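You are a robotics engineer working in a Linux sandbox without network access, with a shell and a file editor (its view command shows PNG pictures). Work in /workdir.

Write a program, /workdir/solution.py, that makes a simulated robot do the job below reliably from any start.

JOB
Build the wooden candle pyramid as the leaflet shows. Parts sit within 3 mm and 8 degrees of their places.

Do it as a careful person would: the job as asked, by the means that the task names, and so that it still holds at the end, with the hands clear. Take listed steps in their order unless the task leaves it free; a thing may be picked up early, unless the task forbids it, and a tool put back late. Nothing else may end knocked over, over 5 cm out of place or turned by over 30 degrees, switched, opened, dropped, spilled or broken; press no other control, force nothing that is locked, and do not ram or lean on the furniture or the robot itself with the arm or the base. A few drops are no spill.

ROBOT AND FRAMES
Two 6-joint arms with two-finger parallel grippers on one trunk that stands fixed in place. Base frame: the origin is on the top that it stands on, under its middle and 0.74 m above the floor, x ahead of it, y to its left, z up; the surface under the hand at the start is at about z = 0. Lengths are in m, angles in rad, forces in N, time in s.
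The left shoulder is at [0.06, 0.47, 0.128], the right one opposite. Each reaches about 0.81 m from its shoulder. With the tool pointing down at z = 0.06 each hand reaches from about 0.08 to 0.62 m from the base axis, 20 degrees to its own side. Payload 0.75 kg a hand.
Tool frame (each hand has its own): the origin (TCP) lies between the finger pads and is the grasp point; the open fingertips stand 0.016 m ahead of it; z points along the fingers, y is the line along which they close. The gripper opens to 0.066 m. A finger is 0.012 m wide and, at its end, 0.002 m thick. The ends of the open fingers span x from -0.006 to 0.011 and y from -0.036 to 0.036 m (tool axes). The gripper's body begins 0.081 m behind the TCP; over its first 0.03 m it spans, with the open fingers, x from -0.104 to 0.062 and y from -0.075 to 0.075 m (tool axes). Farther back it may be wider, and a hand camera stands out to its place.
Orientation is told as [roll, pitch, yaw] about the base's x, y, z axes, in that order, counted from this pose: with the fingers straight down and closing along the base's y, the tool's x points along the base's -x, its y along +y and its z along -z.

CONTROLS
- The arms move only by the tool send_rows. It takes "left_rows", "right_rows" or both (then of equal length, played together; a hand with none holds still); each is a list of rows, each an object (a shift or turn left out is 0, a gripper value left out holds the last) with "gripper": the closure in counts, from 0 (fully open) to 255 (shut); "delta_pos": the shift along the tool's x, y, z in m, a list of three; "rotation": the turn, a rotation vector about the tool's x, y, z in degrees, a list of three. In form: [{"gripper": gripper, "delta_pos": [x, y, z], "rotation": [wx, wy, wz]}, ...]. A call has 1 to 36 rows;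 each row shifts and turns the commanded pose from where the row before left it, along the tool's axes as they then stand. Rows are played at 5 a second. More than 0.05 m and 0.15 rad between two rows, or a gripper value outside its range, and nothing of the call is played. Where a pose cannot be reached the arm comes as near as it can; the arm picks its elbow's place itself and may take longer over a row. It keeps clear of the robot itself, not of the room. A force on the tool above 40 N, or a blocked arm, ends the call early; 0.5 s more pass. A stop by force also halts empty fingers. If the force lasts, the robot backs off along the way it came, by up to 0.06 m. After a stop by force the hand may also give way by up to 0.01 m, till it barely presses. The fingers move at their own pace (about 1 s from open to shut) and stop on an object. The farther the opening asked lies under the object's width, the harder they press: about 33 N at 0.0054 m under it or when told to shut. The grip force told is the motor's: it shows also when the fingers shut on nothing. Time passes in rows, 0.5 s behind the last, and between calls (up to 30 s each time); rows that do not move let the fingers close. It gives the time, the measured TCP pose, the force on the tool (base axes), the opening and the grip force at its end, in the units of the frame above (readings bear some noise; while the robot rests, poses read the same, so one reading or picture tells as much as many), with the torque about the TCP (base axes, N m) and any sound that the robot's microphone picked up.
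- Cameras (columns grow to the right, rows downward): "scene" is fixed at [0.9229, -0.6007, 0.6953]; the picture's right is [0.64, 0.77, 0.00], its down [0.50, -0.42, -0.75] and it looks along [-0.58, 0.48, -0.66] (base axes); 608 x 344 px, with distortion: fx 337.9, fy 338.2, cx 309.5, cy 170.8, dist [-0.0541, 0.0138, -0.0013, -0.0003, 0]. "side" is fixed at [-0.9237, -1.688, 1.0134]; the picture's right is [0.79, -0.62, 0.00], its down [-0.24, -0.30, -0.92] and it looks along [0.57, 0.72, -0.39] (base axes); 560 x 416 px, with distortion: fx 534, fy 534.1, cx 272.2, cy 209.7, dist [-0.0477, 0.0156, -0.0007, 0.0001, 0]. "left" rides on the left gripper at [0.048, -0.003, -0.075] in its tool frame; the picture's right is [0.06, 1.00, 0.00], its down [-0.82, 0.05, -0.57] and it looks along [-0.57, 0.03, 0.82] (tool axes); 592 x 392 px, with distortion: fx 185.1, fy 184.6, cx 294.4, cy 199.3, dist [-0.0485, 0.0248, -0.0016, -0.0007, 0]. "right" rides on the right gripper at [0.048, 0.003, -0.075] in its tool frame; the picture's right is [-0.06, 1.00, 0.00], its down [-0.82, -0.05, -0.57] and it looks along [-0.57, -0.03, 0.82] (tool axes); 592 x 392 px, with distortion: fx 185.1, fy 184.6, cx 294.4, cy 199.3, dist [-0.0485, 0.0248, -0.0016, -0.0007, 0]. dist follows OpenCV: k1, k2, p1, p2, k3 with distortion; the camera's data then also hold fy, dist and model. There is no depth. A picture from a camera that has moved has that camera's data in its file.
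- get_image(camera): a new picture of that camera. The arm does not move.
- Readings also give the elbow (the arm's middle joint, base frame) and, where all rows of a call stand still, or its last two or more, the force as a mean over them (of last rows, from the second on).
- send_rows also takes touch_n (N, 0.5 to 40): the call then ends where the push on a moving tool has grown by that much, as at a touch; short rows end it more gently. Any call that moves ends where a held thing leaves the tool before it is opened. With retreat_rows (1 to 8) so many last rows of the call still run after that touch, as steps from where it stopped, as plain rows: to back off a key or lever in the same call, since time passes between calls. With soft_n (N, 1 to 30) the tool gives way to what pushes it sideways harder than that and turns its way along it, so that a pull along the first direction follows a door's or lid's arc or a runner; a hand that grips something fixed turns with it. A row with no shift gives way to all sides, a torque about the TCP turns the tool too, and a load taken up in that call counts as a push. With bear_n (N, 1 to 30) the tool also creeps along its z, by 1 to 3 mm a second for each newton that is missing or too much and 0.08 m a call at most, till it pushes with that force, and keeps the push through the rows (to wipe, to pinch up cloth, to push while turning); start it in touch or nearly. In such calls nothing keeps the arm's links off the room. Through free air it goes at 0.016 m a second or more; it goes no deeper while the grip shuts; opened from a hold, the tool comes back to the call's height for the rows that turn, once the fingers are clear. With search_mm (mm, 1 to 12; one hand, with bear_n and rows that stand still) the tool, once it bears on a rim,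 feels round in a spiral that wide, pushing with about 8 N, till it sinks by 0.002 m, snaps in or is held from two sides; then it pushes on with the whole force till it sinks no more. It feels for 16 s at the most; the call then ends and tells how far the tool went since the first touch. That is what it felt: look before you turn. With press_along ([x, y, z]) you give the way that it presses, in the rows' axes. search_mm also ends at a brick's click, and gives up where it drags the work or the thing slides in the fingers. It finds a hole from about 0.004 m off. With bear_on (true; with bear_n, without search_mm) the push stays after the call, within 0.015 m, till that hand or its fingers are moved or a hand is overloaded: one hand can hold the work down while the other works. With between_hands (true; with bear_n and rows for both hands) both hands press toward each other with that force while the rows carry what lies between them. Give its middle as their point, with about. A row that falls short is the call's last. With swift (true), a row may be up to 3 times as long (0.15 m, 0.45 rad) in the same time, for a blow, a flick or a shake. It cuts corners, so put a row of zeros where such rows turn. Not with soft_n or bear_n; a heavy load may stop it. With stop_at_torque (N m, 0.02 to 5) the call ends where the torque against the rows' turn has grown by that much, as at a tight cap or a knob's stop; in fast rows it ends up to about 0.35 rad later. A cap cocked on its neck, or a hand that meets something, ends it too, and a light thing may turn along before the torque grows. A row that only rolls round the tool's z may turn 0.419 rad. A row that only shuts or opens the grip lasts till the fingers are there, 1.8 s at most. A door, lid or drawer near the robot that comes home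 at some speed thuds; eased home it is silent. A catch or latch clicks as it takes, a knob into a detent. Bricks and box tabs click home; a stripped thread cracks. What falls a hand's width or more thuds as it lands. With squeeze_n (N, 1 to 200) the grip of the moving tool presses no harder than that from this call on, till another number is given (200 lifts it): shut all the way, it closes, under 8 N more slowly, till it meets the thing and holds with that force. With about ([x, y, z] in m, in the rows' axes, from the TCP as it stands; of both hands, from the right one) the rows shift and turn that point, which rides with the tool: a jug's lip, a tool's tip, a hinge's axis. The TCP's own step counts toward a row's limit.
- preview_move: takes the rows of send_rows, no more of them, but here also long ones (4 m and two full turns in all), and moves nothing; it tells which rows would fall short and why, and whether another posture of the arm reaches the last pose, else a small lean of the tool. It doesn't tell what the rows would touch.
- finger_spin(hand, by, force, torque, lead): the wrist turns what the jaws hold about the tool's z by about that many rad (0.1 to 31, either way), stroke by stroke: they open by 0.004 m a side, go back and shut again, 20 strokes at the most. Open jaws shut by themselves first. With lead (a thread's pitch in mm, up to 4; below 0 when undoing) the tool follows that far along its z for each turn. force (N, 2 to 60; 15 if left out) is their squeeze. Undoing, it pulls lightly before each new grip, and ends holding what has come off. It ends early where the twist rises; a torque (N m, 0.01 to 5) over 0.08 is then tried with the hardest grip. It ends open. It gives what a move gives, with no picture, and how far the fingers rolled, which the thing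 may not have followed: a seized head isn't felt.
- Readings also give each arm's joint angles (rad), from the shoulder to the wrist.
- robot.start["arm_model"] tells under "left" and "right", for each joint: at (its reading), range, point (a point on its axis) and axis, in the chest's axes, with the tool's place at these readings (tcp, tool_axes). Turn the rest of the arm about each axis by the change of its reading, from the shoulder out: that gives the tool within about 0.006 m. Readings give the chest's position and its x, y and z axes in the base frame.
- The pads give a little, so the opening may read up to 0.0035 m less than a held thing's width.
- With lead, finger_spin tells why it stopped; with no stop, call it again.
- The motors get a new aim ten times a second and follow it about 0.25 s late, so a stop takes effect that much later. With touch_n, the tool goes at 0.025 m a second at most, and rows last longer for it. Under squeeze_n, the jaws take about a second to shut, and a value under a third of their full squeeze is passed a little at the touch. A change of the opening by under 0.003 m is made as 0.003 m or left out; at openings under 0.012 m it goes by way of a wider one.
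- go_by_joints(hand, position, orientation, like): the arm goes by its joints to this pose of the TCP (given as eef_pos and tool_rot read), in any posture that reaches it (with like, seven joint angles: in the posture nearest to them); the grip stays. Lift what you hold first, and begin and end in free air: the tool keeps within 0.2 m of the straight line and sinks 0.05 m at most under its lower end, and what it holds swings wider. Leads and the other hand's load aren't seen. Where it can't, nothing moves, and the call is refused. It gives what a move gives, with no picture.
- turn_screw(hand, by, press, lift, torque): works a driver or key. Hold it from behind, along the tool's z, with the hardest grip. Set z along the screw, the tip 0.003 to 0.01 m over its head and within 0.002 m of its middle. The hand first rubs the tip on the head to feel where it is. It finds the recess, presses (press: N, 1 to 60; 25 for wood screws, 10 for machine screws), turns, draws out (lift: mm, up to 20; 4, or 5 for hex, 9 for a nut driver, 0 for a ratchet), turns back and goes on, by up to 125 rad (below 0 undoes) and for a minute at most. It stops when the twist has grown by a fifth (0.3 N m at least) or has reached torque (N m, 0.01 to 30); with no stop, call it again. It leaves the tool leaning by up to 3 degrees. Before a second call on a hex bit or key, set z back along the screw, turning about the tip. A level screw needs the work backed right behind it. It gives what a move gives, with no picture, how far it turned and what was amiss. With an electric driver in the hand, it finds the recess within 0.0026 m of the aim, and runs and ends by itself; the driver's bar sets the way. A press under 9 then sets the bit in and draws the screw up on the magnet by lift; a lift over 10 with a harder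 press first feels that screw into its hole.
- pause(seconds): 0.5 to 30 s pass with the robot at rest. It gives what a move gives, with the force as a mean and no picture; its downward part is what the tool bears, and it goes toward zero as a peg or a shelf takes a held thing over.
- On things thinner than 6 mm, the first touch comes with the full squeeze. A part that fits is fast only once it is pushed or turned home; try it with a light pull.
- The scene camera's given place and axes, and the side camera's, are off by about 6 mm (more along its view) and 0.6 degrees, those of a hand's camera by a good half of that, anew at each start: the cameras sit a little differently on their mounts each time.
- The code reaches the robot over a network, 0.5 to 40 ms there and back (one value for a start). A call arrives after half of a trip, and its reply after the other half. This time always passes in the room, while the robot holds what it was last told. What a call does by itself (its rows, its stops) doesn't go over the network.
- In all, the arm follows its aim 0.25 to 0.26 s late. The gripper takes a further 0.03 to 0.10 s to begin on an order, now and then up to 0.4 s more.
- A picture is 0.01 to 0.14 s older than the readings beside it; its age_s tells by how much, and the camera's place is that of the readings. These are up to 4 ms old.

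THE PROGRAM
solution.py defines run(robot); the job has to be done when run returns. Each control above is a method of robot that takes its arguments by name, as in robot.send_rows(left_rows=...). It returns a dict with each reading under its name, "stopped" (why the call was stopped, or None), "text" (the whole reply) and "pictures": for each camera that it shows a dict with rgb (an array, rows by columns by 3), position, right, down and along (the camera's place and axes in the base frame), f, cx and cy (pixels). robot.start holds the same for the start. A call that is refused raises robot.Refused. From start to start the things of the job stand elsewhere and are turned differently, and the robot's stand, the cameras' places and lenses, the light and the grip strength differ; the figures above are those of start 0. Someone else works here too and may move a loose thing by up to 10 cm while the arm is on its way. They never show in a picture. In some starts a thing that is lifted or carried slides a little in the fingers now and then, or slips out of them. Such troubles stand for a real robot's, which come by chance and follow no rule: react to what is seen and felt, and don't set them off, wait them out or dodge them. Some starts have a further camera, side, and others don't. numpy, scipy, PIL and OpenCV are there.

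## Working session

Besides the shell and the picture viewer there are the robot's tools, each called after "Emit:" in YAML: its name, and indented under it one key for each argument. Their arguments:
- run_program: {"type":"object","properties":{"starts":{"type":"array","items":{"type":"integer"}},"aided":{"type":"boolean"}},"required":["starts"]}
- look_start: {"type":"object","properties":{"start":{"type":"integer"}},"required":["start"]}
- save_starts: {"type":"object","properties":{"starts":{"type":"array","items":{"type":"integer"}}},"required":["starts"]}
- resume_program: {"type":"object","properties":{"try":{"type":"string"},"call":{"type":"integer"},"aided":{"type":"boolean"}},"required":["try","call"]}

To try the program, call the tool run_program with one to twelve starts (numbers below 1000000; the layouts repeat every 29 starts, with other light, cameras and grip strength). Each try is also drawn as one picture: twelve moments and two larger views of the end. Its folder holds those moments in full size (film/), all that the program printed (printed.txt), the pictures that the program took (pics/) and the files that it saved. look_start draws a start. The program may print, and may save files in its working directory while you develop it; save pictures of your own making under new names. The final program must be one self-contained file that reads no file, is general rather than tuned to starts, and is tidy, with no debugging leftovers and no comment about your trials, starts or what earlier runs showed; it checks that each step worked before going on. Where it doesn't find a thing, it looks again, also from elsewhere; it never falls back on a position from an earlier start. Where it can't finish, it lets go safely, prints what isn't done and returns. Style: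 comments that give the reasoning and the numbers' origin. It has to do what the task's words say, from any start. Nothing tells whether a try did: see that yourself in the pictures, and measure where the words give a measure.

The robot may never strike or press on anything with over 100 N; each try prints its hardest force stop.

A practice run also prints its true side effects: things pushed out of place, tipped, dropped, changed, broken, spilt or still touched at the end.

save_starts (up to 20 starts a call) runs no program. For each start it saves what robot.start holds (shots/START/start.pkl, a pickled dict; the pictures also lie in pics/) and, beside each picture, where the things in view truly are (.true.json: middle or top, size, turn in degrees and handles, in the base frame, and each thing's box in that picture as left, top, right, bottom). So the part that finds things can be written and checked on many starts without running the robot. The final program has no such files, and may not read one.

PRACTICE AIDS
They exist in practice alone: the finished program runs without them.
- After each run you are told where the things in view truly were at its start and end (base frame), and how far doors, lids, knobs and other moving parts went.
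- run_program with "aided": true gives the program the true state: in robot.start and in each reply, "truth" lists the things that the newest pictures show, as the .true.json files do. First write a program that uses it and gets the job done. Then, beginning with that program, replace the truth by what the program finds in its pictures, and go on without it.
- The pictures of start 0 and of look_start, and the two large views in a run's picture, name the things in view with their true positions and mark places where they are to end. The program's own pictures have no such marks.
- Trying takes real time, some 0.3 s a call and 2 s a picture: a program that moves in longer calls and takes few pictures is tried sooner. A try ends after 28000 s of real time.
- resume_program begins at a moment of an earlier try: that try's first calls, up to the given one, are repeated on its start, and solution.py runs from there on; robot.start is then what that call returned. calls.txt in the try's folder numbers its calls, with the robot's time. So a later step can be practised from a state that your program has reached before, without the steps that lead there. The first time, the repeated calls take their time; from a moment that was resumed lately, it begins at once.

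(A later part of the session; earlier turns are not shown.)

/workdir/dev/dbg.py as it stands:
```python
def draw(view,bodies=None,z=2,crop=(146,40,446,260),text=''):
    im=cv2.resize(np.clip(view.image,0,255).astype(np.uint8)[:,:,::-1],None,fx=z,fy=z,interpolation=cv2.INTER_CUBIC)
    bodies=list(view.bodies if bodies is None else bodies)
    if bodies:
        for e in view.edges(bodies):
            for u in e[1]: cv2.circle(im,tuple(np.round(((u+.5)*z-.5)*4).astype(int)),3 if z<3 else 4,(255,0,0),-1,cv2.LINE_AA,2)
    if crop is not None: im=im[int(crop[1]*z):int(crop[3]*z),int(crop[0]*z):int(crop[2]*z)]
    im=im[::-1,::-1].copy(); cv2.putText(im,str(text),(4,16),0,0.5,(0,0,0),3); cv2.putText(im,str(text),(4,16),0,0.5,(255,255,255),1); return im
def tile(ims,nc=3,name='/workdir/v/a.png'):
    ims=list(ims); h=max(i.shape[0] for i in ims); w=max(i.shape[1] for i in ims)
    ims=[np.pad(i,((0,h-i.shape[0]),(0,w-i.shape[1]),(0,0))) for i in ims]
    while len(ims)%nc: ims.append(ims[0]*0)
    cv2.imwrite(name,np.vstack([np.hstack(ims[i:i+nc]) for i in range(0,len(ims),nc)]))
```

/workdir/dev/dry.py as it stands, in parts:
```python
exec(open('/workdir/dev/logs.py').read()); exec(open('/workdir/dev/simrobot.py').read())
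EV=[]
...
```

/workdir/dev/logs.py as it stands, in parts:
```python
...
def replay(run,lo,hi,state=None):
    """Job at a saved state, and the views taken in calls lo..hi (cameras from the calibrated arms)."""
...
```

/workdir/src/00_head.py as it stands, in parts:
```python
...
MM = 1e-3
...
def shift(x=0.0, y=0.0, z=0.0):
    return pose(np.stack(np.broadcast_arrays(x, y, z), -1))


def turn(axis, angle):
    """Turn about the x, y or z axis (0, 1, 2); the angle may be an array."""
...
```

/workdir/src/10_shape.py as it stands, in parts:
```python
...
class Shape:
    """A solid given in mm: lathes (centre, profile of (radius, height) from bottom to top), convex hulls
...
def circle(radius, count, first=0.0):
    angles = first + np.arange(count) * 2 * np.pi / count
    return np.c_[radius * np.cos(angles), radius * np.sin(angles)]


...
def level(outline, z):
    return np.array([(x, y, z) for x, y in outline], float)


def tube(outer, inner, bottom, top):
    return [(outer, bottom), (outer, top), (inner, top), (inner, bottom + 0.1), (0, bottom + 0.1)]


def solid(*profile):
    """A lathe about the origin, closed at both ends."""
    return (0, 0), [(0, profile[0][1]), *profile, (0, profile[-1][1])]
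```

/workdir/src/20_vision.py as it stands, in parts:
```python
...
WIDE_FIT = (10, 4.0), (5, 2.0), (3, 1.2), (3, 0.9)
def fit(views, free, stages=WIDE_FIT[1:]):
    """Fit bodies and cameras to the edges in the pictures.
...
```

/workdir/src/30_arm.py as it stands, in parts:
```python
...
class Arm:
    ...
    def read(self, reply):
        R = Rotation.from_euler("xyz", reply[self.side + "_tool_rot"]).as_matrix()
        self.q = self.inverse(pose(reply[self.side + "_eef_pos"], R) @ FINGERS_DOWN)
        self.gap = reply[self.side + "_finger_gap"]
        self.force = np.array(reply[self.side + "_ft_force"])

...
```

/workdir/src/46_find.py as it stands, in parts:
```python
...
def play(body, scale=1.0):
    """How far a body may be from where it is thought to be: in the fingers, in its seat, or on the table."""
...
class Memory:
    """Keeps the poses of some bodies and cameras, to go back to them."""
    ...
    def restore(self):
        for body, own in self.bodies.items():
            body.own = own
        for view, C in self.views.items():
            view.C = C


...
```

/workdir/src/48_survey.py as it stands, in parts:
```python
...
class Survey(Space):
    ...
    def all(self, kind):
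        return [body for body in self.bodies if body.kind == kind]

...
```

```bash
cd /workdir && ./show 032_start105 'SEATED|sight|down|wigg|insert|TROUBLE|pick|grip' 170 636 830 | head -90
```

```text
647  pick hub right 90 [24.0 0.0 27.0] 22
661  grip hub 0.55 82.5 [0.2 -0.0 -0.8 -9.5 1.7 0.1]
664  insert hub right 1.73 [0.9 0.6 1.3 1.7 1.4 2.7]
666  grip hub 0.547 78.5 [-0.0 -0.0 0.2 0.6 -2.7 -1.3]
670  sight tur 0.53/207 bas 0.51/124 hub 0.44/175 offset [1.2 -1.9 23.5 2.5 -15.3 3.4] grip [0.4 0.1 -0.3 2.6 -10.5 0.7] parent [0.1 -0.6 -0.2 -1.3 4.3 -0.4]
674  sight tur 0.55/206 bas 0.51/117 hub 0.46/174 offset [0.3 0.6 18.2 0.8 -5.9 0.2] grip [0.2 0.0 -0.2 0.9 -4.2 1.7] parent [0.0 -0.3 0.2 -1.7 0.4 -1.2]
675  down 13.5 [0.4 -0.1 12.6 -1.2 -7.1 0.2] [-1.4 -1.9 0.5]
676  down 7.62 [0.3 0.7 6.4 2.8 -6.5 0.2] [0.5 0.9 0.0]
677  down 1.37 [0.3 0.7 0.4 2.8 -5.8 -1.9] [2.2 2.0 1.3]
679  sight tur 0.57/204 bas 0.48/118 hub 0.49/180 offset [0.4 0.6 0.2 3.2 -5.8 -4.9] grip [-0.0 0.0 0.0 1.4 -1.5 2.0] parent [0.0 -0.3 0.3 -1.3 1.2 5.0]
684  sight tur 0.53/271 bas 0.47/153 hub 0.51/199 offset [0.2 0.4 0.0 1.9 -3.0 -6.0] grip [-0.2 -0.1 -0.2 -1.6 3.1 -0.7] parent [-0.2 -0.2 0.1 0.8 -1.5 -4.5]
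684  SEATED hub [0.2 0.4 0.0 1.9 -3.0 -6.0]
684  pick vane right 20 [9.0 -0.0 9.6] 7.7
700  grip vane 0.64 72.1 [-0.2 -0.0 -0.2 0.2 -0.2 5.9]
702  insert vane right 1.24 [1.3 0.6 0.7 -0.0 1.5 0.0]
704  grip vane 0.475 71.1 [0.5 0.1 -0.5 -1.1 0.5 -2.2]
708  sight hub 0.44/225 bas 0.54/81 van 0.57/134 offset [0.1 0.3 30.5 -6.3 14.8 -0.8] grip [-0.2 0.0 0.2 -5.3 9.8 -0.6] parent [0.1 -0.4 -0.5 0.4 -3.3 2.8]
713  sight hub 0.44/221 bas 0.48/91 van 0.58/130 offset [0.9 0.0 25.9 -6.0 2.3 0.8] grip [-0.1 0.0 -0.2 -3.0 -0.5 -0.9] parent [-0.1 0.0 -0.0 2.1 0.9 -0.4]
714  down 15.5 [-0.1 0.6 17.4 -1.3 7.8 1.8] [0.0 0.9 1.0]
715  wiggled [0.7 -1.1 17.5 -2.0 4.8 4.1] [-1.3 -1.3 -2.0]
716  down 15 [0.2 0.1 19.4 1.0 3.1 -2.3] [-2.8 -9.7 -4.3]
717  wiggled [0.1 0.6 18.7 1.0 3.0 -1.3] [2.1 7.4 3.3]
719  sight hub 0.45/212 bas 0.57/97 van 0.58/127 offset [-0.2 0.8 18.5 -0.6 1.4 9.9] grip [0.1 -0.0 -0.0 -0.9 -2.2 0.5] parent [0.2 -0.4 0.2 -0.1 -0.9 -10.7]
726  sight hub 0.44/215 bas 0.53/91 van 0.60/134 offset [-0.2 0.8 21.9 1.4 1.0 8.3] grip [-0.0 -0.1 0.1 -0.9 2.2 2.0] parent [-0.0 0.0 -0.0 2.7 0.9 -6.4]
727  down 15.5 [0.8 0.6 17.3 -0.1 2.2 2.4] [-1.2 -4.5 -1.8]
728  wiggled [-0.2 1.2 17.4 1.4 7.3 1.7] [0.0 5.2 3.1]
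729  down 14.9 [1.1 0.0 17.5 -3.6 -1.0 1.8] [-0.4 -4.1 0.1]
730  wiggled [0.0 0.7 17.4 -2.3 8.1 1.3] [2.0 6.9 3.3]
732  sight hub 0.39/210 bas 0.52/95 van 0.59/125 offset [-0.2 1.8 18.0 8.9 -47.8 80.8] grip [0.4 0.1 0.2 4.2 -4.6 -1.1] parent [-0.8 2.3 0.8 40.9 31.8 -80.6]
739  sight hub 0.43/216 bas 0.54/84 van 0.57/128 offset [0.4 -0.1 22.4 -16.8 46.2 5.3] grip [-0.4 -0.1 -0.3 -4.8 2.8 1.7] parent [0.7 -1.8 -0.6 -32.0 -28.3 -1.3]
740  down 15.5 [-0.0 0.5 18.9 -1.0 3.3 3.4] [1.3 3.2 1.7]
741  wiggled [0.8 0.1 19.1 1.0 5.5 0.7] [1.3 5.0 2.3]
742  down 15.5 [0.3 -0.7 17.8 -5.3 2.0 1.3] [-2.2 -9.9 -3.7]
743  wiggled [1.5 0.4 17.5 -0.6 2.4 -0.5] [2.1 5.4 1.9]
745  sight hub 0.40/205 bas 0.56/86 van 0.56/122 offset [-0.5 -1.6 18.0 36.3 -52.9 18.9] grip [0.0 -0.0 -0.1 0.0 -2.1 1.0] parent [-0.2 1.0 0.5 27.6 58.6 -18.4]
750  sight hub 0.44/210 bas 0.58/86 van 0.62/122 offset [2.4 2.0 20.9 -32.4 63.7 -25.2] grip [-0.3 0.0 -0.1 -2.2 5.0 -1.0] parent [0.3 -1.2 -0.9 -35.2 -56.2 23.1]
751  down 15.5 [0.5 1.3 19.0 -2.1 2.2 -3.4] [-2.6 -10.5 -5.0]
752  wiggled [0.3 -0.1 18.0 -2.2 2.1 0.7] [1.6 7.3 2.9]
753  down 15.5 [-0.5 -0.2 17.4 -1.4 5.2 0.4] [0.4 1.2 2.7]
754  wiggled [0.8 -0.0 17.6 -1.4 5.2 0.5] [-0.4 -4.8 -3.6]
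756  sight hub 0.42/199 bas 0.56/88 van 0.57/123 offset [-0.9 -4.8 18.2 27.1 -44.8 -137.3] grip [0.2 -0.0 0.1 -1.8 -2.4 0.8] parent [-0.5 1.0 0.5 26.3 49.9 138.6]
759  TROUBLE the vane won't go in
762  insert vane right 2.6 [1.3 0.5 0.9 0.0 1.3 -0.0]
764  grip vane 0.46 74.2 [-0.0 -0.0 0.0 -0.3 -3.9 1.2]
768  sight hub 0.38/274 bas 0.47/94 van 0.52/138 offset [2.1 2.1 27.4 -24.9 42.4 2.4] grip [0.1 0.1 0.1 4.9 -4.8 -1.2] parent [0.4 -0.9 -0.2 -24.5 -47.4 -3.4]
773  sight hub 0.40/259 bas 0.47/101 van 0.53/133 offset [0.8 0.6 19.9 4.1 9.4 10.7] grip [0.1 0.0 -0.3 4.0 -5.2 -0.3] parent [0.4 -0.6 -0.1 -9.9 -8.5 -13.0]
774  down 15.5 [0.8 0.6 19.2 0.4 3.0 1.0] [-2.8 -10.3 -4.9]
775  wiggled [0.9 1.0 17.8 4.3 3.3 -3.5] [1.9 6.3 3.3]
776  down 15.3 [0.9 -0.3 17.8 -1.6 2.8 6.0] [-2.4 -9.2 -5.7]
777  wiggled [0.1 0.6 16.7 0.5 6.1 -3.8] [2.4 10.5 6.1]
778  down 11.7 [0.2 0.7 15.9 1.6 12.1 2.8] [-0.5 -4.6 2.8]
779  wiggled [0.9 0.7 16.4 -1.8 5.8 4.2] [0.2 0.8 0.2]
780  down 11.4 [-0.8 0.7 15.9 -0.1 13.0 -1.5] [1.4 5.8 10.5]
781  wiggled [-0.1 -0.2 16.6 0.1 11.1 -1.6] [3.2 6.6 4.1]
783  sight hub 0.39/251 bas 0.49/110 van 0.52/125 offset [-1.2 -4.2 18.0 -19.3 -53.4 -250.3] grip [-0.0 0.1 0.2 2.9 5.8 -1.2] parent [-1.7 2.8 0.4 72.6 13.6 247.3]
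788  sight hub 0.36/262 bas 0.44/103 van 0.59/137 offset [1.2 -0.5 20.1 30.8 48.4 14.8] grip [0.1 0.2 0.2 4.5 -2.9 -1.3] parent [0.7 -2.0 -0.3 -55.8 -3.7 -14.4]
789  down 15.5 [-0.4 -0.0 18.3 -1.0 2.5 -1.3] [0.2 2.0 1.6]
790  wiggled [0.3 0.6 18.2 0.3 6.6 0.1] [3.1 8.4 3.3]
791  down 15.5 [-0.0 1.2 17.9 2.5 2.7 -0.8] [0.7 2.2 2.7]
792  wiggled [-0.8 0.5 18.3 2.5 5.7 -2.8] [2.9 9.6 4.3]
794  sight hub 0.41/254 bas 0.48/121 van 0.58/131 offset [0.5 0.8 18.1 12.4 9.3 33.0] grip [0.1 0.0 0.0 2.6 -2.0 -0.8] parent [-0.3 0.8 0.0 -8.4 3.7 -36.7]
801  sight hub 0.40/260 bas 0.48/123 van 0.58/138 offset [1.3 -1.1 18.9 -7.4 40.2 -60.6] grip [-0.0 0.0 -0.1 3.0 -1.5 -0.5] parent [0.6 -1.2 -0.1 -34.0 -28.5 61.7]
802  down 15.5 [0.4 -0.7 17.6 1.1 3.4 -1.0] [-0.5 -2.6 0.8]
803  wiggled [0.4 0.2 17.3 1.9 4.4 -3.4] [-0.1 -1.6 -0.2]
804  down 14.8 [0.1 -0.1 17.3 -0.9 4.2 -2.3] [1.1 3.8 5.7]
805  wiggled [0.3 0.4 17.2 1.8 6.4 -5.3] [0.7 3.2 2.7]
807  sight hub 0.37/260 bas 0.49/147 van 0.56/139 offset [0.6 -0.6 17.8 11.5 -40.4 7.1] grip [0.1 -0.0 0.1 0.1 -0.3 0.2] parent [-0.7 2.7 0.6 35.6 31.5 -12.2]
814  sight hub 0.38/266 bas 0.47/132 van 0.57/142 offset [1.7 0.1 20.2 3.6 48.6 -18.5] grip [-0.2 0.1 0.0 2.7 2.5 -0.9] parent [0.4 -2.5 -0.3 -44.6 -25.6 21.4]
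815  down 15.5 [0.7 0.1 18.1 1.6 3.9 5.4] [-3.9 -10.3 -5.3]
816  wiggled [0.1 0.9 17.4 1.6 4.9 -3.7] [2.9 12.8 6.3]
817  down 14.9 [0.6 0.8 17.2 2.6 3.0 1.0] [0.0 -1.0 0.5]
818  wiggled [1.3 0.9 18.9 -1.4 6.7 1.6] [-1.4 -5.6 -4.0]
820  sight hub 0.41/257 bas 0.52/145 van 0.56/135 offset [0.8 0.4 18.8 -4.9 10.1 -31.5] grip [0.1 -0.0 0.0 -0.4 -1.0 0.2] parent [0.4 -0.8 0.0 -2.2 -4.9 33.3]
823  TROUBLE the vane won't go in
826  insert vane right 3.83 [1.3 0.7 0.5 0.1 1.6 -0.4]
828  grip vane 0.529 74.7 [0.1 -0.1 0.0 4.2 3.5 0.2]
```

```bash
cd /workdir && ./pic 2 032_105:707 032_105:708 032_105:683 032_105:684 2>&1 | tail -3; cat pic | head -30
```

```text
    fs=sorted(glob.glob(f'{d}/fits/{int(call):03d}_*.jpg'),key=lambda f:int(f.split('_')[-1][:-4])); im=cv2.imread(fs[int(k[0]) if k else -1])
                                                                                                                   ~~^^^^^^^^^^^^^^^^^^^^^^^^
IndexError: list index out of range
#!/usr/bin/env python3
# pic scale run:call[:k] ...   -> the k-th fit picture of that call
import sys,glob,cv2,numpy as np
sc=float(sys.argv[1]); ims=[]
for a in sys.argv[2:]:
    run,call,*k=a.split(':'); d=glob.glob(f'/workdir/runs/{run.replace("_","_start")}')[0]
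    fs=sorted(glob.glob(f'{d}/fits/{int(call):03d}_*.jpg'),key=lambda f:int(f.split('_')[-1][:-4])); im=cv2.imread(fs[int(k[0]) if k else -1])
    ims+=[cv2.resize(im[:,j:j+440],None,fx=sc,fy=sc,interpolation=cv2.INTER_AREA) for j in range(0,im.shape[1],440)]
nc=min(len(ims),int(3.6/sc))
while len(ims)%nc: ims.append(ims[0]*0)
cv2.imwrite('/workdir/v/a.png',np.vstack([np.hstack(ims[i:i+nc]) for i in range(0,len(ims),nc)]))
```

```bash
cd /workdir && ls runs/032_start105/ | head -30; ls runs/032_start105/fits | sed -n '1,3p'; ls runs/032_start105/fits | awk -F_ '$1>=630 && $1<=720' | tr '\n' ' '; cat dev/rec.py | head -80; cat dev/logs.py
```

```text
calls.txt
film
film.png
fits
log.pkl
notes.txt
pics
printed.txt
solution.py
state_136.pkl
state_176.pkl
state_270.pkl
state_311.pkl
state_362.pkl
state_401.pkl
state_439.pkl
state_475.pkl
state_516.pkl
state_558.pkl
state_611.pkl
state_684.pkl
state_82.pkl
trouble_1007.pkl
trouble_1042.pkl
trouble_1126.pkl
trouble_1154.pkl
trouble_1208.pkl
trouble_200.pkl
trouble_633.pkl
trouble_759.pkl
084_1.jpg
084_2.jpg
099_10.jpg
647_264.jpg 647_265.jpg 647_266.jpg 647_267.jpg 647_268.jpg 647_269.jpg 647_270.jpg 647_271.jpg 647_272.jpg 647_273.jpg 647_274.jpg 647_275.jpg 647_276.jpg 647_277.jpg 647_278.jpg 647_279.jpg 647_280.jpg 647_281.jpg 647_282.jpg 647_283.jpg 647_284.jpg 647_285.jpg 647_286.jpg 647_287.jpg 647_288.jpg 647_289.jpg 647_290.jpg 647_291.jpg 647_292.jpg 647_293.jpg 647_294.jpg 647_295.jpg 647_296.jpg 647_297.jpg 647_298.jpg 647_299.jpg 647_300.jpg 647_301.jpg 647_302.jpg 647_303.jpg 647_304.jpg 647_305.jpg 647_306.jpg 647_307.jpg 647_308.jpg 647_309.jpg 647_310.jpg 647_311.jpg 647_312.jpg 647_313.jpg 647_314.jpg 647_315.jpg 647_316.jpg 647_317.jpg 647_318.jpg 647_319.jpg 647_320.jpg 647_321.jpg 647_322.jpg 647_323.jpg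 647_324.jpg 647_325.jpg 647_326.jpg 649_327.jpg 649_328.jpg 649_329.jpg 653_330.jpg 653_331.jpg 661_332.jpg 661_333.jpg 662_334.jpg 666_335.jpg 666_336.jpg 670_337.jpg 670_338.jpg 674_339.jpg 679_340.jpg 684_341.jpg 684_342.jpg 688_343.jpg 688_344.jpg 688_345.jpg 692_346.jpg 692_347.jpg 700_348.jpg 700_349.jpg 701_350.jpg 704_351.jpg 704_352.jpg 708_353.jpg 708_354.jpg 713_355.jpg 719_356.jpg 

# ---- dev overlay: recorder, notes, state
import pickle, time, traceback, sys
np.set_printoptions(precision=2, suppress=True, linewidth=220)
NOTES = []; REC = [None]
def fmt(x):
    if isinstance(x, (float, np.floating)): return '%.3g' % x
    if isinstance(x, np.ndarray): return '[' + ' '.join(('%.3f' if np.abs(x).max() < 0.75 and x.size == 3 else '%.1f') % v for v in x.ravel().astype(float)) + ']'
    if isinstance(x, Body): return x.kind
    return str(x)
def note(*a):
    if a[0] == 'TROUBLE' and REC[0] and REC[0].S:
        pickle.dump(get_state(REC[0].S), open('trouble_%d.pkl' % REC[0].n, 'wb'))
    with open('notes.txt', 'a') as f: f.write('%3d %4.0f ' % (REC[0].n if REC[0] else 0, time.process_time()) + ' '.join(map(fmt, a)) + '\n')
class Rec:
    def __init__(s, robot, n=0):
        s.r = robot; s.start = robot.start; s.Refused = robot.Refused; s.log = []; s.n = n; s.truth = robot.start.get('truth'); s.t0 = time.time(); REC[0] = s; s.S = None; s.tp = s.tm = 0
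    def __getattr__(s, name):
        def call(**kw):
            s.n += 1; t = time.time()
            if t - s.t0 > LIMIT[1]: note('TIMEOUT'); raise Done()
            rep = getattr(s.r, name)(**kw)
            if name == 'get_image': s.tp += time.time() - t
            else: s.tm += time.time() - t; s.last = rep
            if rep.get('truth'): s.truth = rep['truth']
            if rep.get('stopped'): note('STOPPED', rep['stopped'])
            elif name != 'get_image' and ('out of reach' in rep['text'] or 'would meet' in rep['text']): note('SHORT', [l for l in rep['text'].split('\n') if 'reach' in l])
            if 'thud' in rep.get('text', '') or 'click' in rep.get('text', ''): note('SOUND', rep['text'][-200:])
            s.log.append(dict(n=s.n, name=name, kw=kw, rep={k: ({c: {a: b for a, b in p.items() if a != 'rgb'} for c, p in v.items()} if k == 'pictures' else v) for k, v in rep.items()}))
            return rep
        return call
    def save(s, **extra):
        pickle.dump(dict(start=s.start, log=s.log, **extra), open('log.pkl', 'wb'))
def get_state(S):
    B = S.bodies
    return dict(n=REC[0].n if REC[0] else 0, start={k: v for k, v in S.robot.start.items()},
        bodies=[(b.kind, b.own, B.index(b.parent) if b.parent else None, S.arms.index(b.holder) if b.holder else None, {k: v for k, v in vars(b).items() if k not in ('kind', 'own', 'parent', 'holder', 'shape')}) for b in B],
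        arms=[{k: v for k, v in vars(a).items() if k not in ('robot', 'held', 'other')} for a in S.arms],
        extra={k: v for k, v in vars(S).items() if k not in ('robot', 'arms', 'bodies', 'base', 'unseen')})
def set_state(S, st):
    S.bodies[:] = [Body(k, T) for k, T, *_ in st['bodies']]
    for a, d in zip(S.arms, st['arms']): vars(a).update(d); a.held = None
    for b, (k, T, p, h, d) in zip(S.bodies, st['bodies']):
        vars(b).update(d)
        if p is not None: b.parent = S.bodies[p]
        if h is not None: b.holder = S.arms[h]; S.arms[h].held = b
    S.base = S.all('base')[0]; vars(S).update(st.get('extra', {}))
def checkpoint(S, name):
    st = get_state(S); pickle.dump(st, open('state_%d.pkl' % st['n'], 'wb')); note('CHECKPOINT', name)
    if name >= LIMIT[0]: raise Done()
class Done(BaseException): pass
LIMIT = [99, 3300]
exec(open('/workdir/dev/load.py').read())
sys.path.insert(0,'/workdir')
def Zp(x,y,z,deg): return shift(x,y,z)@turn(2,deg*DEG)
def truth_bodies(T):
    B=[]; pil=[t for t in T if 'pillar' in t['name']]; can=[t for t in T if 'candle' in t['name']]
    for t in T:
        n=t['name'].split()[-1]; x,y,z=t['centre']; a=t['yaw']
        if n=='base': B.append(Body(n,Zp(x,y,0,a+90)))
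        elif n=='turntable': B.append(Body(n,Zp(x,y,0,a-90)))
        elif n=='yoke': B.append(Body(n,Zp(x,y,0,a+90)@shift(-0.0157)))
        elif n=='hub': B.append(Body(n,Zp(x,y,0,a)))
        elif n in('pillar','candle'): B.append(Body(n,Zp(x,y,0.008,0)))
        elif n!='vane': B.append(Body(n,Zp(x,y,0,0)))
    if len(pil+can)==6:
        c=np.mean([t['centre'] for t in pil+can],0); B.append(Body('rack',Zp(c[0],c[1],0,pil[0]['yaw']+90)))
    return B
def load_run(run):
    L=pickle.load(open(f'/workdir/runs/{run}/log.pkl','rb')); S=Space(Fake(L['start'])); V=[]
    for arm in S.arms: find_fingers([View(arm,arm.q,[],L['start']['pictures'][arm.side])])
    files=iter(sorted((f for f in glob.glob(f'/workdir/runs/{run}/pics/*.png') if '/000_' not in f),key=lambda f:int(f.split('/')[-1].split('_')[0])))
    for e in L['log']:
        if e['name']=='get_image':
            (c,p),=e['rep']['pictures'].items(); p=dict(p,rgb=cv2.imread(next(files))[:,:,::-1])
            arm=S.arms[c=='right']; v=View(arm,arm.q,S.bodies,p); v.tag=L.get('tags',{}).get(e['n']); v.n=e['n']; V.append(v)
        else:
            for arm in S.arms: arm.read(e['rep'])
    return S,V,L
def get_truth(s):
    import lay,os; d=os.getcwd(); os.chdir('/workdir'); T=lay.truth(s); os.chdir(d); return T
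def calibrated(s,run='011'):
    S,V,L=load_run(f'{run}_start{s}'); err,eyes,Tb,T0=pickle.load(open(f'/workdir/dev/cal{s}.pkl','rb'))
    for a,e,y in zip(S.arms,err,eyes): a.eye=y; a.calibrate(e)
    B=truth_bodies(get_truth(s)); D=Tb@inv(T0)
    for b in B: b.own=D@b.own
    for v in V: v.C=v.expected=v.arm.camera(v.q)
    return S,V,B,D
def states(run,kind='state'): return {int(f.split('_')[-1][:-4]):f for f in sorted(glob.glob(f'/workdir/runs/{run}/{kind}_*.pkl'),key=lambda f:int(f.split('_')[-1][:-4]))}
def replay(run,lo,hi,state=None):
    """Job at a saved state, and the views taken in calls lo..hi (cameras from the calibrated arms)."""
    L=pickle.load(open(f'/workdir/runs/{run}/log.pkl','rb')); all_={**states(run),**states(run,'trouble')}
    st=pickle.load(open(all_[state if state else min(states(run))],'rb')); S=Job(Fake(st['start'])); set_state(S,st); V=[]
    keep=[(a.q,a.gap,a.local) for a in S.arms]
    for a in S.arms: a.local=np.eye(4)
    files=iter(sorted((f for f in glob.glob(f'/workdir/runs/{run}/pics/*.png') if '/000_' not in f),key=lambda f:int(f.split('/')[-1].split('_')[0])))
    for e in L['log']:
        if e['name']=='get_image':
            f=next(files)
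            if lo<=e['n']<=hi:
                (c,p),=e['rep']['pictures'].items(); arm=S.arms[c=='right']; v=View(arm,arm.q,S.bodies,dict(p,rgb=cv2.imread(f)[:,:,::-1])); v.n=e['n']; V.append(v)
        else:
            for arm in S.arms: arm.read(e['rep'])
    for a,k in zip(S.arms,keep): a.q,a.gap,a.local=k
    return S,V
```

```bash
cd /workdir && ./pic 1.7 032_105:708 032_105:756 && echo ok
```

```text
ok
```

View /workdir/v/a.png

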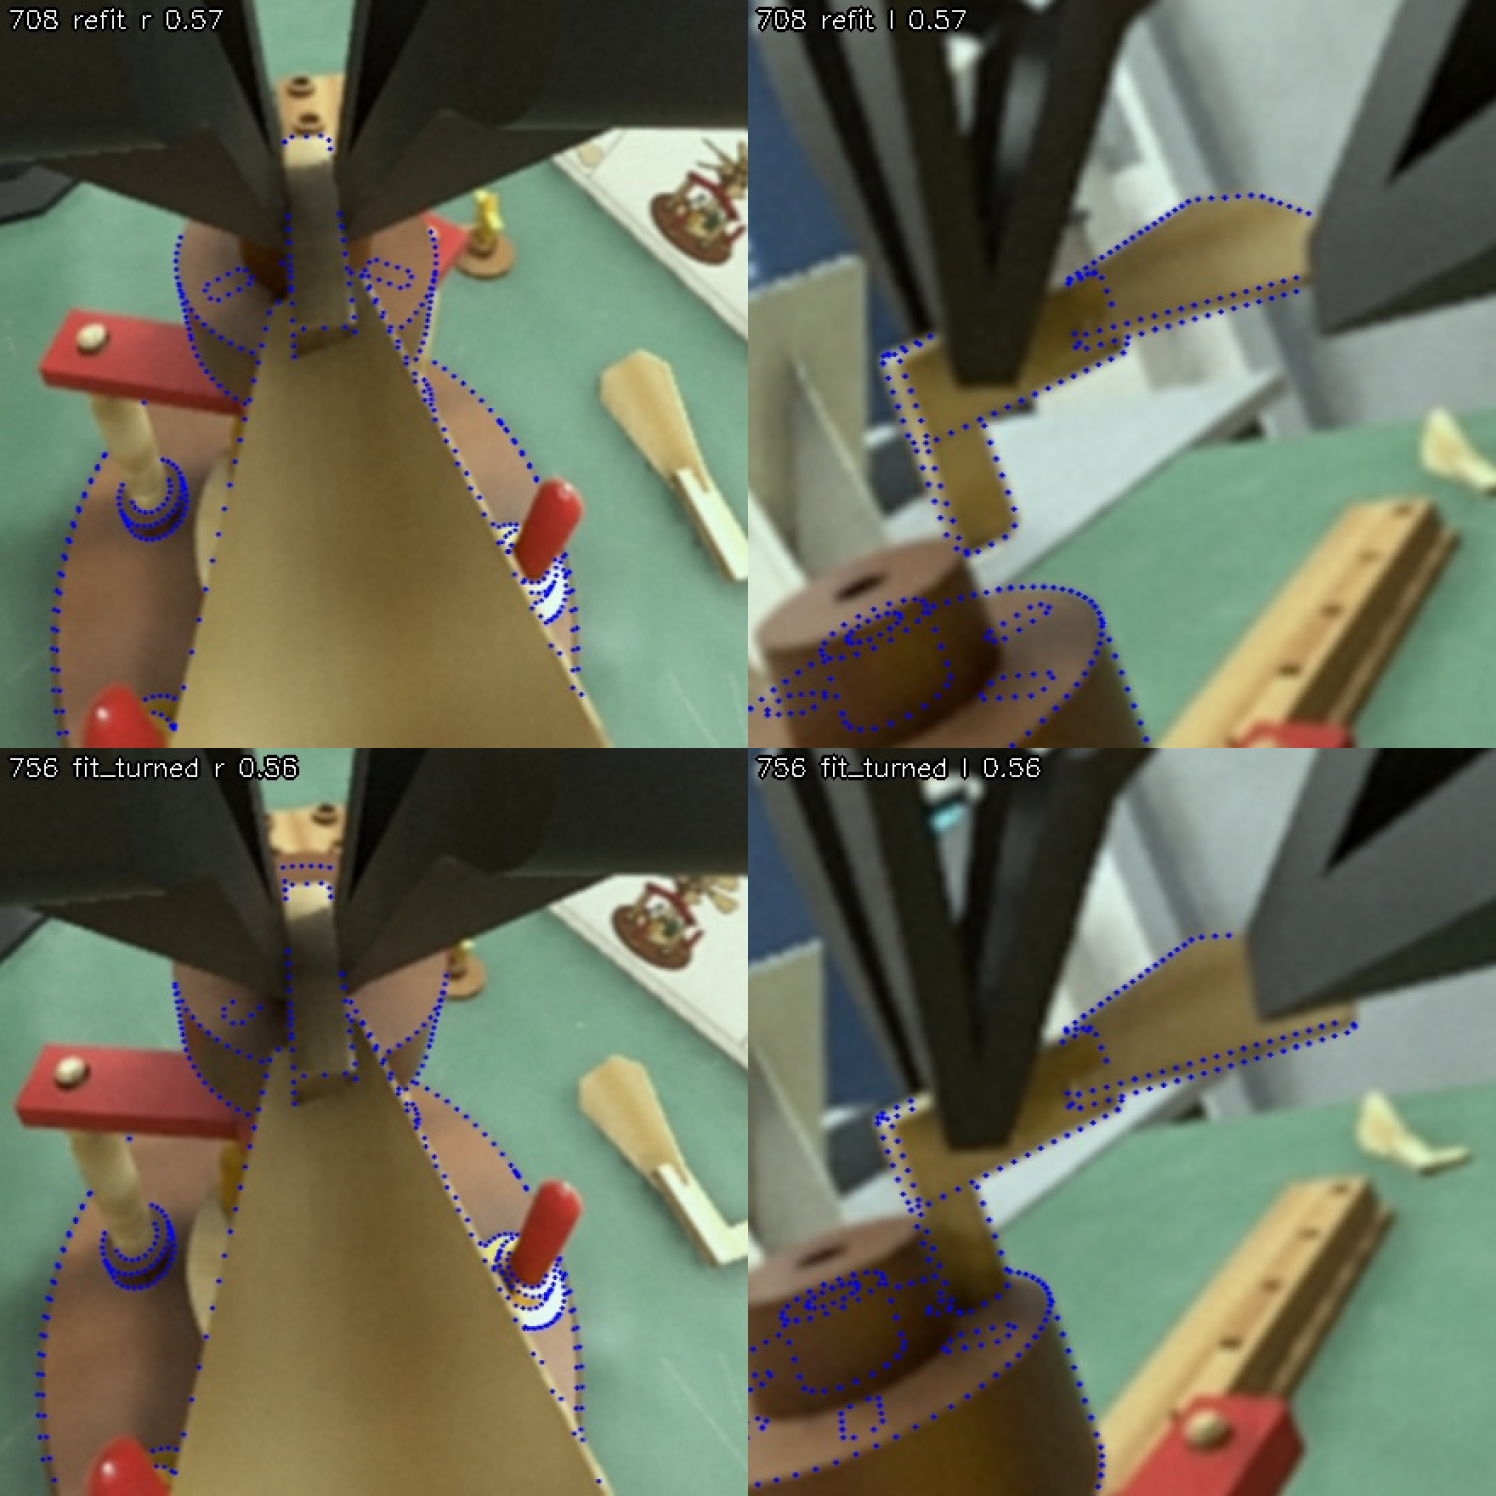

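```bash
cd /workdir && cat dev/load.py | head -40; grep -n "def draw" -A22 dev/*.py | head -60; grep -n "def tile" -A8 dev/*.py | head -12; cat /tmp/ed.py
```

```text
import glob,pickle,time,sys
for _f in sorted(glob.glob('/workdir/src/*.py')): exec(compile(open(_f).read(),_f,'exec'))
exec(open('/workdir/dev/dbg.py').read())
np.set_printoptions(precision=2,suppress=True,linewidth=200)
class Fake:
    def __init__(s,start): s.start=start
def shot(s): return Fake(pickle.load(open(f'/workdir/shots/{s}/start.pkl','rb')))
exec(open("/workdir/dev/rec.py").read())
dev/ba.py:39:def draw(pic,items,z=3,crop=None):
dev/ba.py-40-    im=cv2.resize(pic.rgb[:,:,::-1],None,fx=z,fy=z,interpolation=cv2.INTER_CUBIC)
dev/ba.py-41-    for k,(n,T) in enumerate(items):
dev/ba.py-42-        if n[:4]=='root': continue
dev/ba.py-43-        v=visible(pic,items,k)
dev/ba.py-44-        for u in v['uv']: cv2.circle(im,tuple(np.round(((u+.5)*z-.5)*4).astype(int)),4,(255,0,0),-1,cv2.LINE_AA,2)
dev/ba.py-45-    if crop: im=im[crop[1]*z:crop[3]*z,crop[0]*z:crop[2]*z]
dev/ba.py-46-    return im[::-1,::-1].copy()
dev/ba.py-47-def step(T,d): return pose(T[:3,3]+d[:3],rot(d[3:])@T[:3,:3])
dev/ba.py-48-def coarse(pic,items,use,rng=22):
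dev/ba.py-49-    V=[visible(pic,items,k) for k in use]; uv=np.vstack([v['uv'] for v in V]); n=np.vstack([v['n'] for v in V])
dev/ba.py-50-    if len(uv)<10: return np.zeros(3)
dev/ba.py-51-    Pc=np.vstack([apply(items[k][1],v['P']) for k,v in zip(use,V)]); s=max(1,len(uv)//400); Pc,n=Pc[::s],n[::s]
dev/ba.py-52-    b=cv2.GaussianBlur(pic.img,(0,0),1.3); gx,gy=cv2.Sobel(b,-1,1,0)/8,cv2.Sobel(b,-1,0,1)/8
dev/ba.py-53-    G=np.dstack([(gx*gx).sum(2),(gx*gy).sum(2),(gy*gy).sum(2)]); G=G/(G[...,0]+G[...,2]+60)[...,None]; G=np.dstack([G[...,0]-G[...,2],2*G[...,1]])
dev/ba.py-54-    c2=np.c_[n[:,0]**2-n[:,1]**2,2*n[:,0]*n[:,1]]; best=(-9,None)
dev/ba.py-55-    A=np.array([(a,b_,c) for a in np.arange(-rng,rng+1,2)/185 for b_ in np.arange(-rng,rng+1,2)/185 for c in np.radians(np.arange(-4.5,4.6,1.5))])
dev/ba.py-56-    Rs=Rot.from_rotvec(A).as_matrix(); U=pic.project(np.einsum('kij,nj->kni',Rs,Pc)).astype(np.float32)
dev/ba.py-57-    sc=(cv2.remap(G,U[...,0],U[...,1],cv2.INTER_LINEAR)*c2).sum((1,2))
dev/ba.py-58-    return A[sc.argmax()]
dev/ba.py-59-import scipy.sparse as sp, scipy.sparse.linalg as spl
dev/ba.py-60-class View:
dev/ba.py-61-    def __init__(s,e,bodies,key=''):
--
dev/dbg.py:1:def draw(view,bodies=None,z=2,crop=(146,40,446,260),text=''):
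dev/dbg.py-2-    im=cv2.resize(np.clip(view.image,0,255).astype(np.uint8)[:,:,::-1],None,fx=z,fy=z,interpolation=cv2.INTER_CUBIC)
dev/dbg.py-3-    bodies=list(view.bodies if bodies is None else bodies)
dev/dbg.py-4-    if bodies:
dev/dbg.py-5-        for e in view.edges(bodies):
dev/dbg.py-6-            for u in e[1]: cv2.circle(im,tuple(np.round(((u+.5)*z-.5)*4).astype(int)),3 if z<3 else 4,(255,0,0),-1,cv2.LINE_AA,2)
dev/dbg.py-7-    if crop is not None: im=im[int(crop[1]*z):int(crop[3]*z),int(crop[0]*z):int(crop[2]*z)]
dev/dbg.py-8-    im=im[::-1,::-1].copy(); cv2.putText(im,str(text),(4,16),0,0.5,(0,0,0),3); cv2.putText(im,str(text),(4,16),0,0.5,(255,255,255),1); return im
dev/dbg.py-9-def tile(ims,nc=3,name='/workdir/v/a.png'):
dev/dbg.py-10-    ims=list(ims); h=max(i.shape[0] for i in ims); w=max(i.shape[1] for i in ims)
dev/dbg.py-11-    ims=[np.pad(i,((0,h-i.shape[0]),(0,w-i.shape[1]),(0,0))) for i in ims]
dev/dbg.py-12-    while len(ims)%nc: ims.append(ims[0]*0)
dev/dbg.py-13-    cv2.imwrite(name,np.vstack([np.hstack(ims[i:i+nc]) for i in range(0,len(ims),nc)]))
dev/dbg.py:9:def tile(ims,nc=3,name='/workdir/v/a.png'):
dev/dbg.py-10-    ims=list(ims); h=max(i.shape[0] for i in ims); w=max(i.shape[1] for i in ims)
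dev/dbg.py-11-    ims=[np.pad(i,((0,h-i.shape[0]),(0,w-i.shape[1]),(0,0))) for i in ims]
dev/dbg.py-12-    while len(ims)%nc: ims.append(ims[0]*0)
dev/dbg.py-13-    cv2.imwrite(name,np.vstack([np.hstack(ims[i:i+nc]) for i in range(0,len(ims),nc)]))
--
dev/m7.py:20:def tile(ims,nc=3,name='/workdir/v/a.png'):
dev/m7.py-21-    while len(ims)%nc: ims.append(ims[0]*0)
dev/m7.py-22-    cv2.imwrite(name,np.vstack([np.hstack(ims[i:i+nc]) for i in range(0,len(ims),nc)]))
dev/m7.py-23-def show(V,name='/workdir/v/a.png',crop=(176,50,416,230),z=2.5,nc=3):
dev/m7.py-24-    tile([cv2.resize(draw(v.pic,v.items(),3,crop),None,fx=z/3,fy=z/3,interpolation=cv2.INTER_AREA) for v in V],nc,name)
dev/m7.py-25-if __name__=='__main__' and len(sys.argv)>1 and sys.argv[1]=='t':
def sub(p,a,b,n=1):
    p='/workdir/'+p; s=open(p).read(); assert s.count(a)>=1,(p,a); open(p,'w').write(s.replace(a,b) if n==0 else s.replace(a,b,n))
def between(p,a,b,new):
    p='/workdir/'+p; s=open(p).read(); i=s.index(a); j=s.index(b,i) if b else len(s); open(p,'w').write(s[:i]+new+s[j:])
def app(p,t): open('/workdir/'+p,'a').write(t)
```

```bash
cd /workdir && cat > /tmp/h1.py <<'E'
exec(open('/workdir/dev/logs.py').read())
run='032_start105'
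S,V=replay(run,662,1010,684)
print([(v.n,v.arm.side[0]) for v in V])
hub=S.all('hub')[0]; hub.own=hub.own@shift(z=54*MM)@turn(0,np.pi)
V=[v for v in V if v.n in (665,666,670,674,683,684,708,713,769,768) or 950<v.n<975]
S.bodies[:]=[b for b in S.bodies]
for r,h,hole in [(9,16,4.2),(12,16,4.2),(13,16,4.2),(14,16,4.2),(15,16,4.2),(16,16,4.2)]:
    hub.shape=Shape([solid((r,16-h),(r,16),(31,16),(31,38)),((0,0),tube(8,4.1,38,48))])
    W=[v for v in V if v.n>=683 and v.n<720 and v.arm.side=='left']
    m=Memory([hub,S.base],W); f=fit(W,{hub:play(hub,2),S.base:play(S.base)},WIDE_FIT); print(r,h,f[hub],hub.own[:3,3]*1e3); m.restore()
E
python3 /tmp/h1.py
```

```text
[(662, 'l'), (666, 'r'), (669, 'r'), (670, 'l'), (673, 'r'), (674, 'l'), (678, 'r'), (679, 'l'), (683, 'r'), (684, 'l'), (688, 'r'), (692, 'r'), (700, 'r'), (701, 'l'), (704, 'r'), (707, 'r'), (708, 'l'), (712, 'r'), (713, 'l'), (718, 'r'), (719, 'l'), (725, 'r'), (726, 'l'), (731, 'r'), (732, 'l'), (738, 'r'), (739, 'l'), (744, 'r'), (745, 'l'), (749, 'r'), (750, 'l'), (755, 'r'), (756, 'l'), (761, 'l'), (764, 'r'), (767, 'r'), (768, 'l'), (772, 'r'), (773, 'l'), (782, 'r'), (783, 'l'), (787, 'r'), (788, 'l'), (793, 'r'), (794, 'l'), (800, 'r'), (801, 'l'), (806, 'r'), (807, 'l'), (813, 'r'), (814, 'l'), (819, 'r'), (820, 'l'), (825, 'l'), (828, 'r'), (831, 'r'), (832, 'l'), (847, 'r'), (851, 'r'), (859, 'r'), (861, 'r'), (863, 'l'), (868, 'l'), (880, 'l'), (881, 'r'), (885, 'l'), (888, 'l'), (889, 'r'), (891, 'l'), (892, 'r'), (897, 'l'), (898, 'r'), (904, 'l'), (905, 'r'), (910, 'l'), (911, 'r'), (916, 'l'), (917, 'r'), (922, 'l'), (923, 'r'), (929, 'l'), (930, 'r'), (935, 'l'), (936, 'r'), (941, 'r'), (944, 'l'), (947, 'l'), (948, 'r'), (953, 'r'), (955, 'r'), (957, 'r'), (959, 'r'), (961, 'r'), (963, 'r'), (965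, 'r'), (968, 'l'), (971, 'l'), (972, 'r'), (976, 'l'), (977, 'r'), (982, 'l'), (983, 'r'), (987, 'l'), (988, 'r'), (992, 'l'), (993, 'r'), (998, 'l'), (999, 'r'), (1005, 'l'), (1006, 'r')]
9 16 (np.float64(0.5262913007944507), np.float64(364.165820973281)) [  0.36   0.16 205.64]
12 16 (np.float64(0.524950831850652), np.float64(376.2796286500821)) [  0.32   0.15 205.6 ]
13 16 (np.float64(0.5401265726104311), np.float64(379.0147057965198)) [  0.31   0.15 205.57]
14 16 (np.float64(0.5721281054184874), np.float64(390.2222737103075)) [  0.3    0.14 205.55]
15 16 (np.float64(0.667683997178338), np.float64(395.15261480492313)) [  0.34   0.15 205.58]
16 16 (np.float64(0.7174239900033418), np.float64(397.0524813597118)) [  0.35   0.14 205.62]
```

```bash
cd /workdir && cat > /tmp/h1.py <<'E'
exec(open('/workdir/dev/logs.py').read())
run='032_start105'
S,V=replay(run,662,720,684)
hub=S.all('hub')[0]; hub.own=hub.own@shift(z=54*MM)@turn(0,np.pi)
W=[v for v in V if v.n in(684,708,713,683)]
for r,h in [(15.5,16),(16,16),(16.5,16),(17,16),(16,15),(16,17),(16,16)]:
    hub.shape=Shape([solid((r,16-h),(r,16),(31,16),(31,38)),((0,0),tube(8,4.1,38,48))],(),[level(circle(4.3,16),16-h)])
    m=Memory([hub,S.base],W); f=fit(W,{hub:play(hub,2),S.base:play(S.base)},WIDE_FIT); print(r,h,f[hub],hub.own[:3,3]*1e3)
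tile([draw(v,[hub],3,(176,60,416,230),v.n) for v in W],2)
E
python3 /tmp/h1.py
```

```text
15.5 16 (np.float64(0.7191209088875794), np.float64(493.43531362365945)) [  0.39   0.13 205.96]
16 16 (np.float64(0.7132335254524077), np.float64(490.73883352841005)) [  0.42   0.05 206.04]
16.5 16 (np.float64(0.6619865960116321), np.float64(502.8782152176377)) [  0.4    0.   206.08]
17 16 (np.float64(0.6157792519282617), np.float64(500.9262641048489)) [  0.38  -0.04 206.09]
16 15 (np.float64(0.6255384907697924), np.float64(503.0005557090729)) [  0.41   0.02 206.1 ]
16 17 (np.float64(0.6066615267327745), np.float64(496.20415035674586)) [  0.39  -0.03 206.01]
16 16 (np.float64(0.7112987017960039), np.float64(496.2736861669259)) [  0.41  -0.09 206.04]
```

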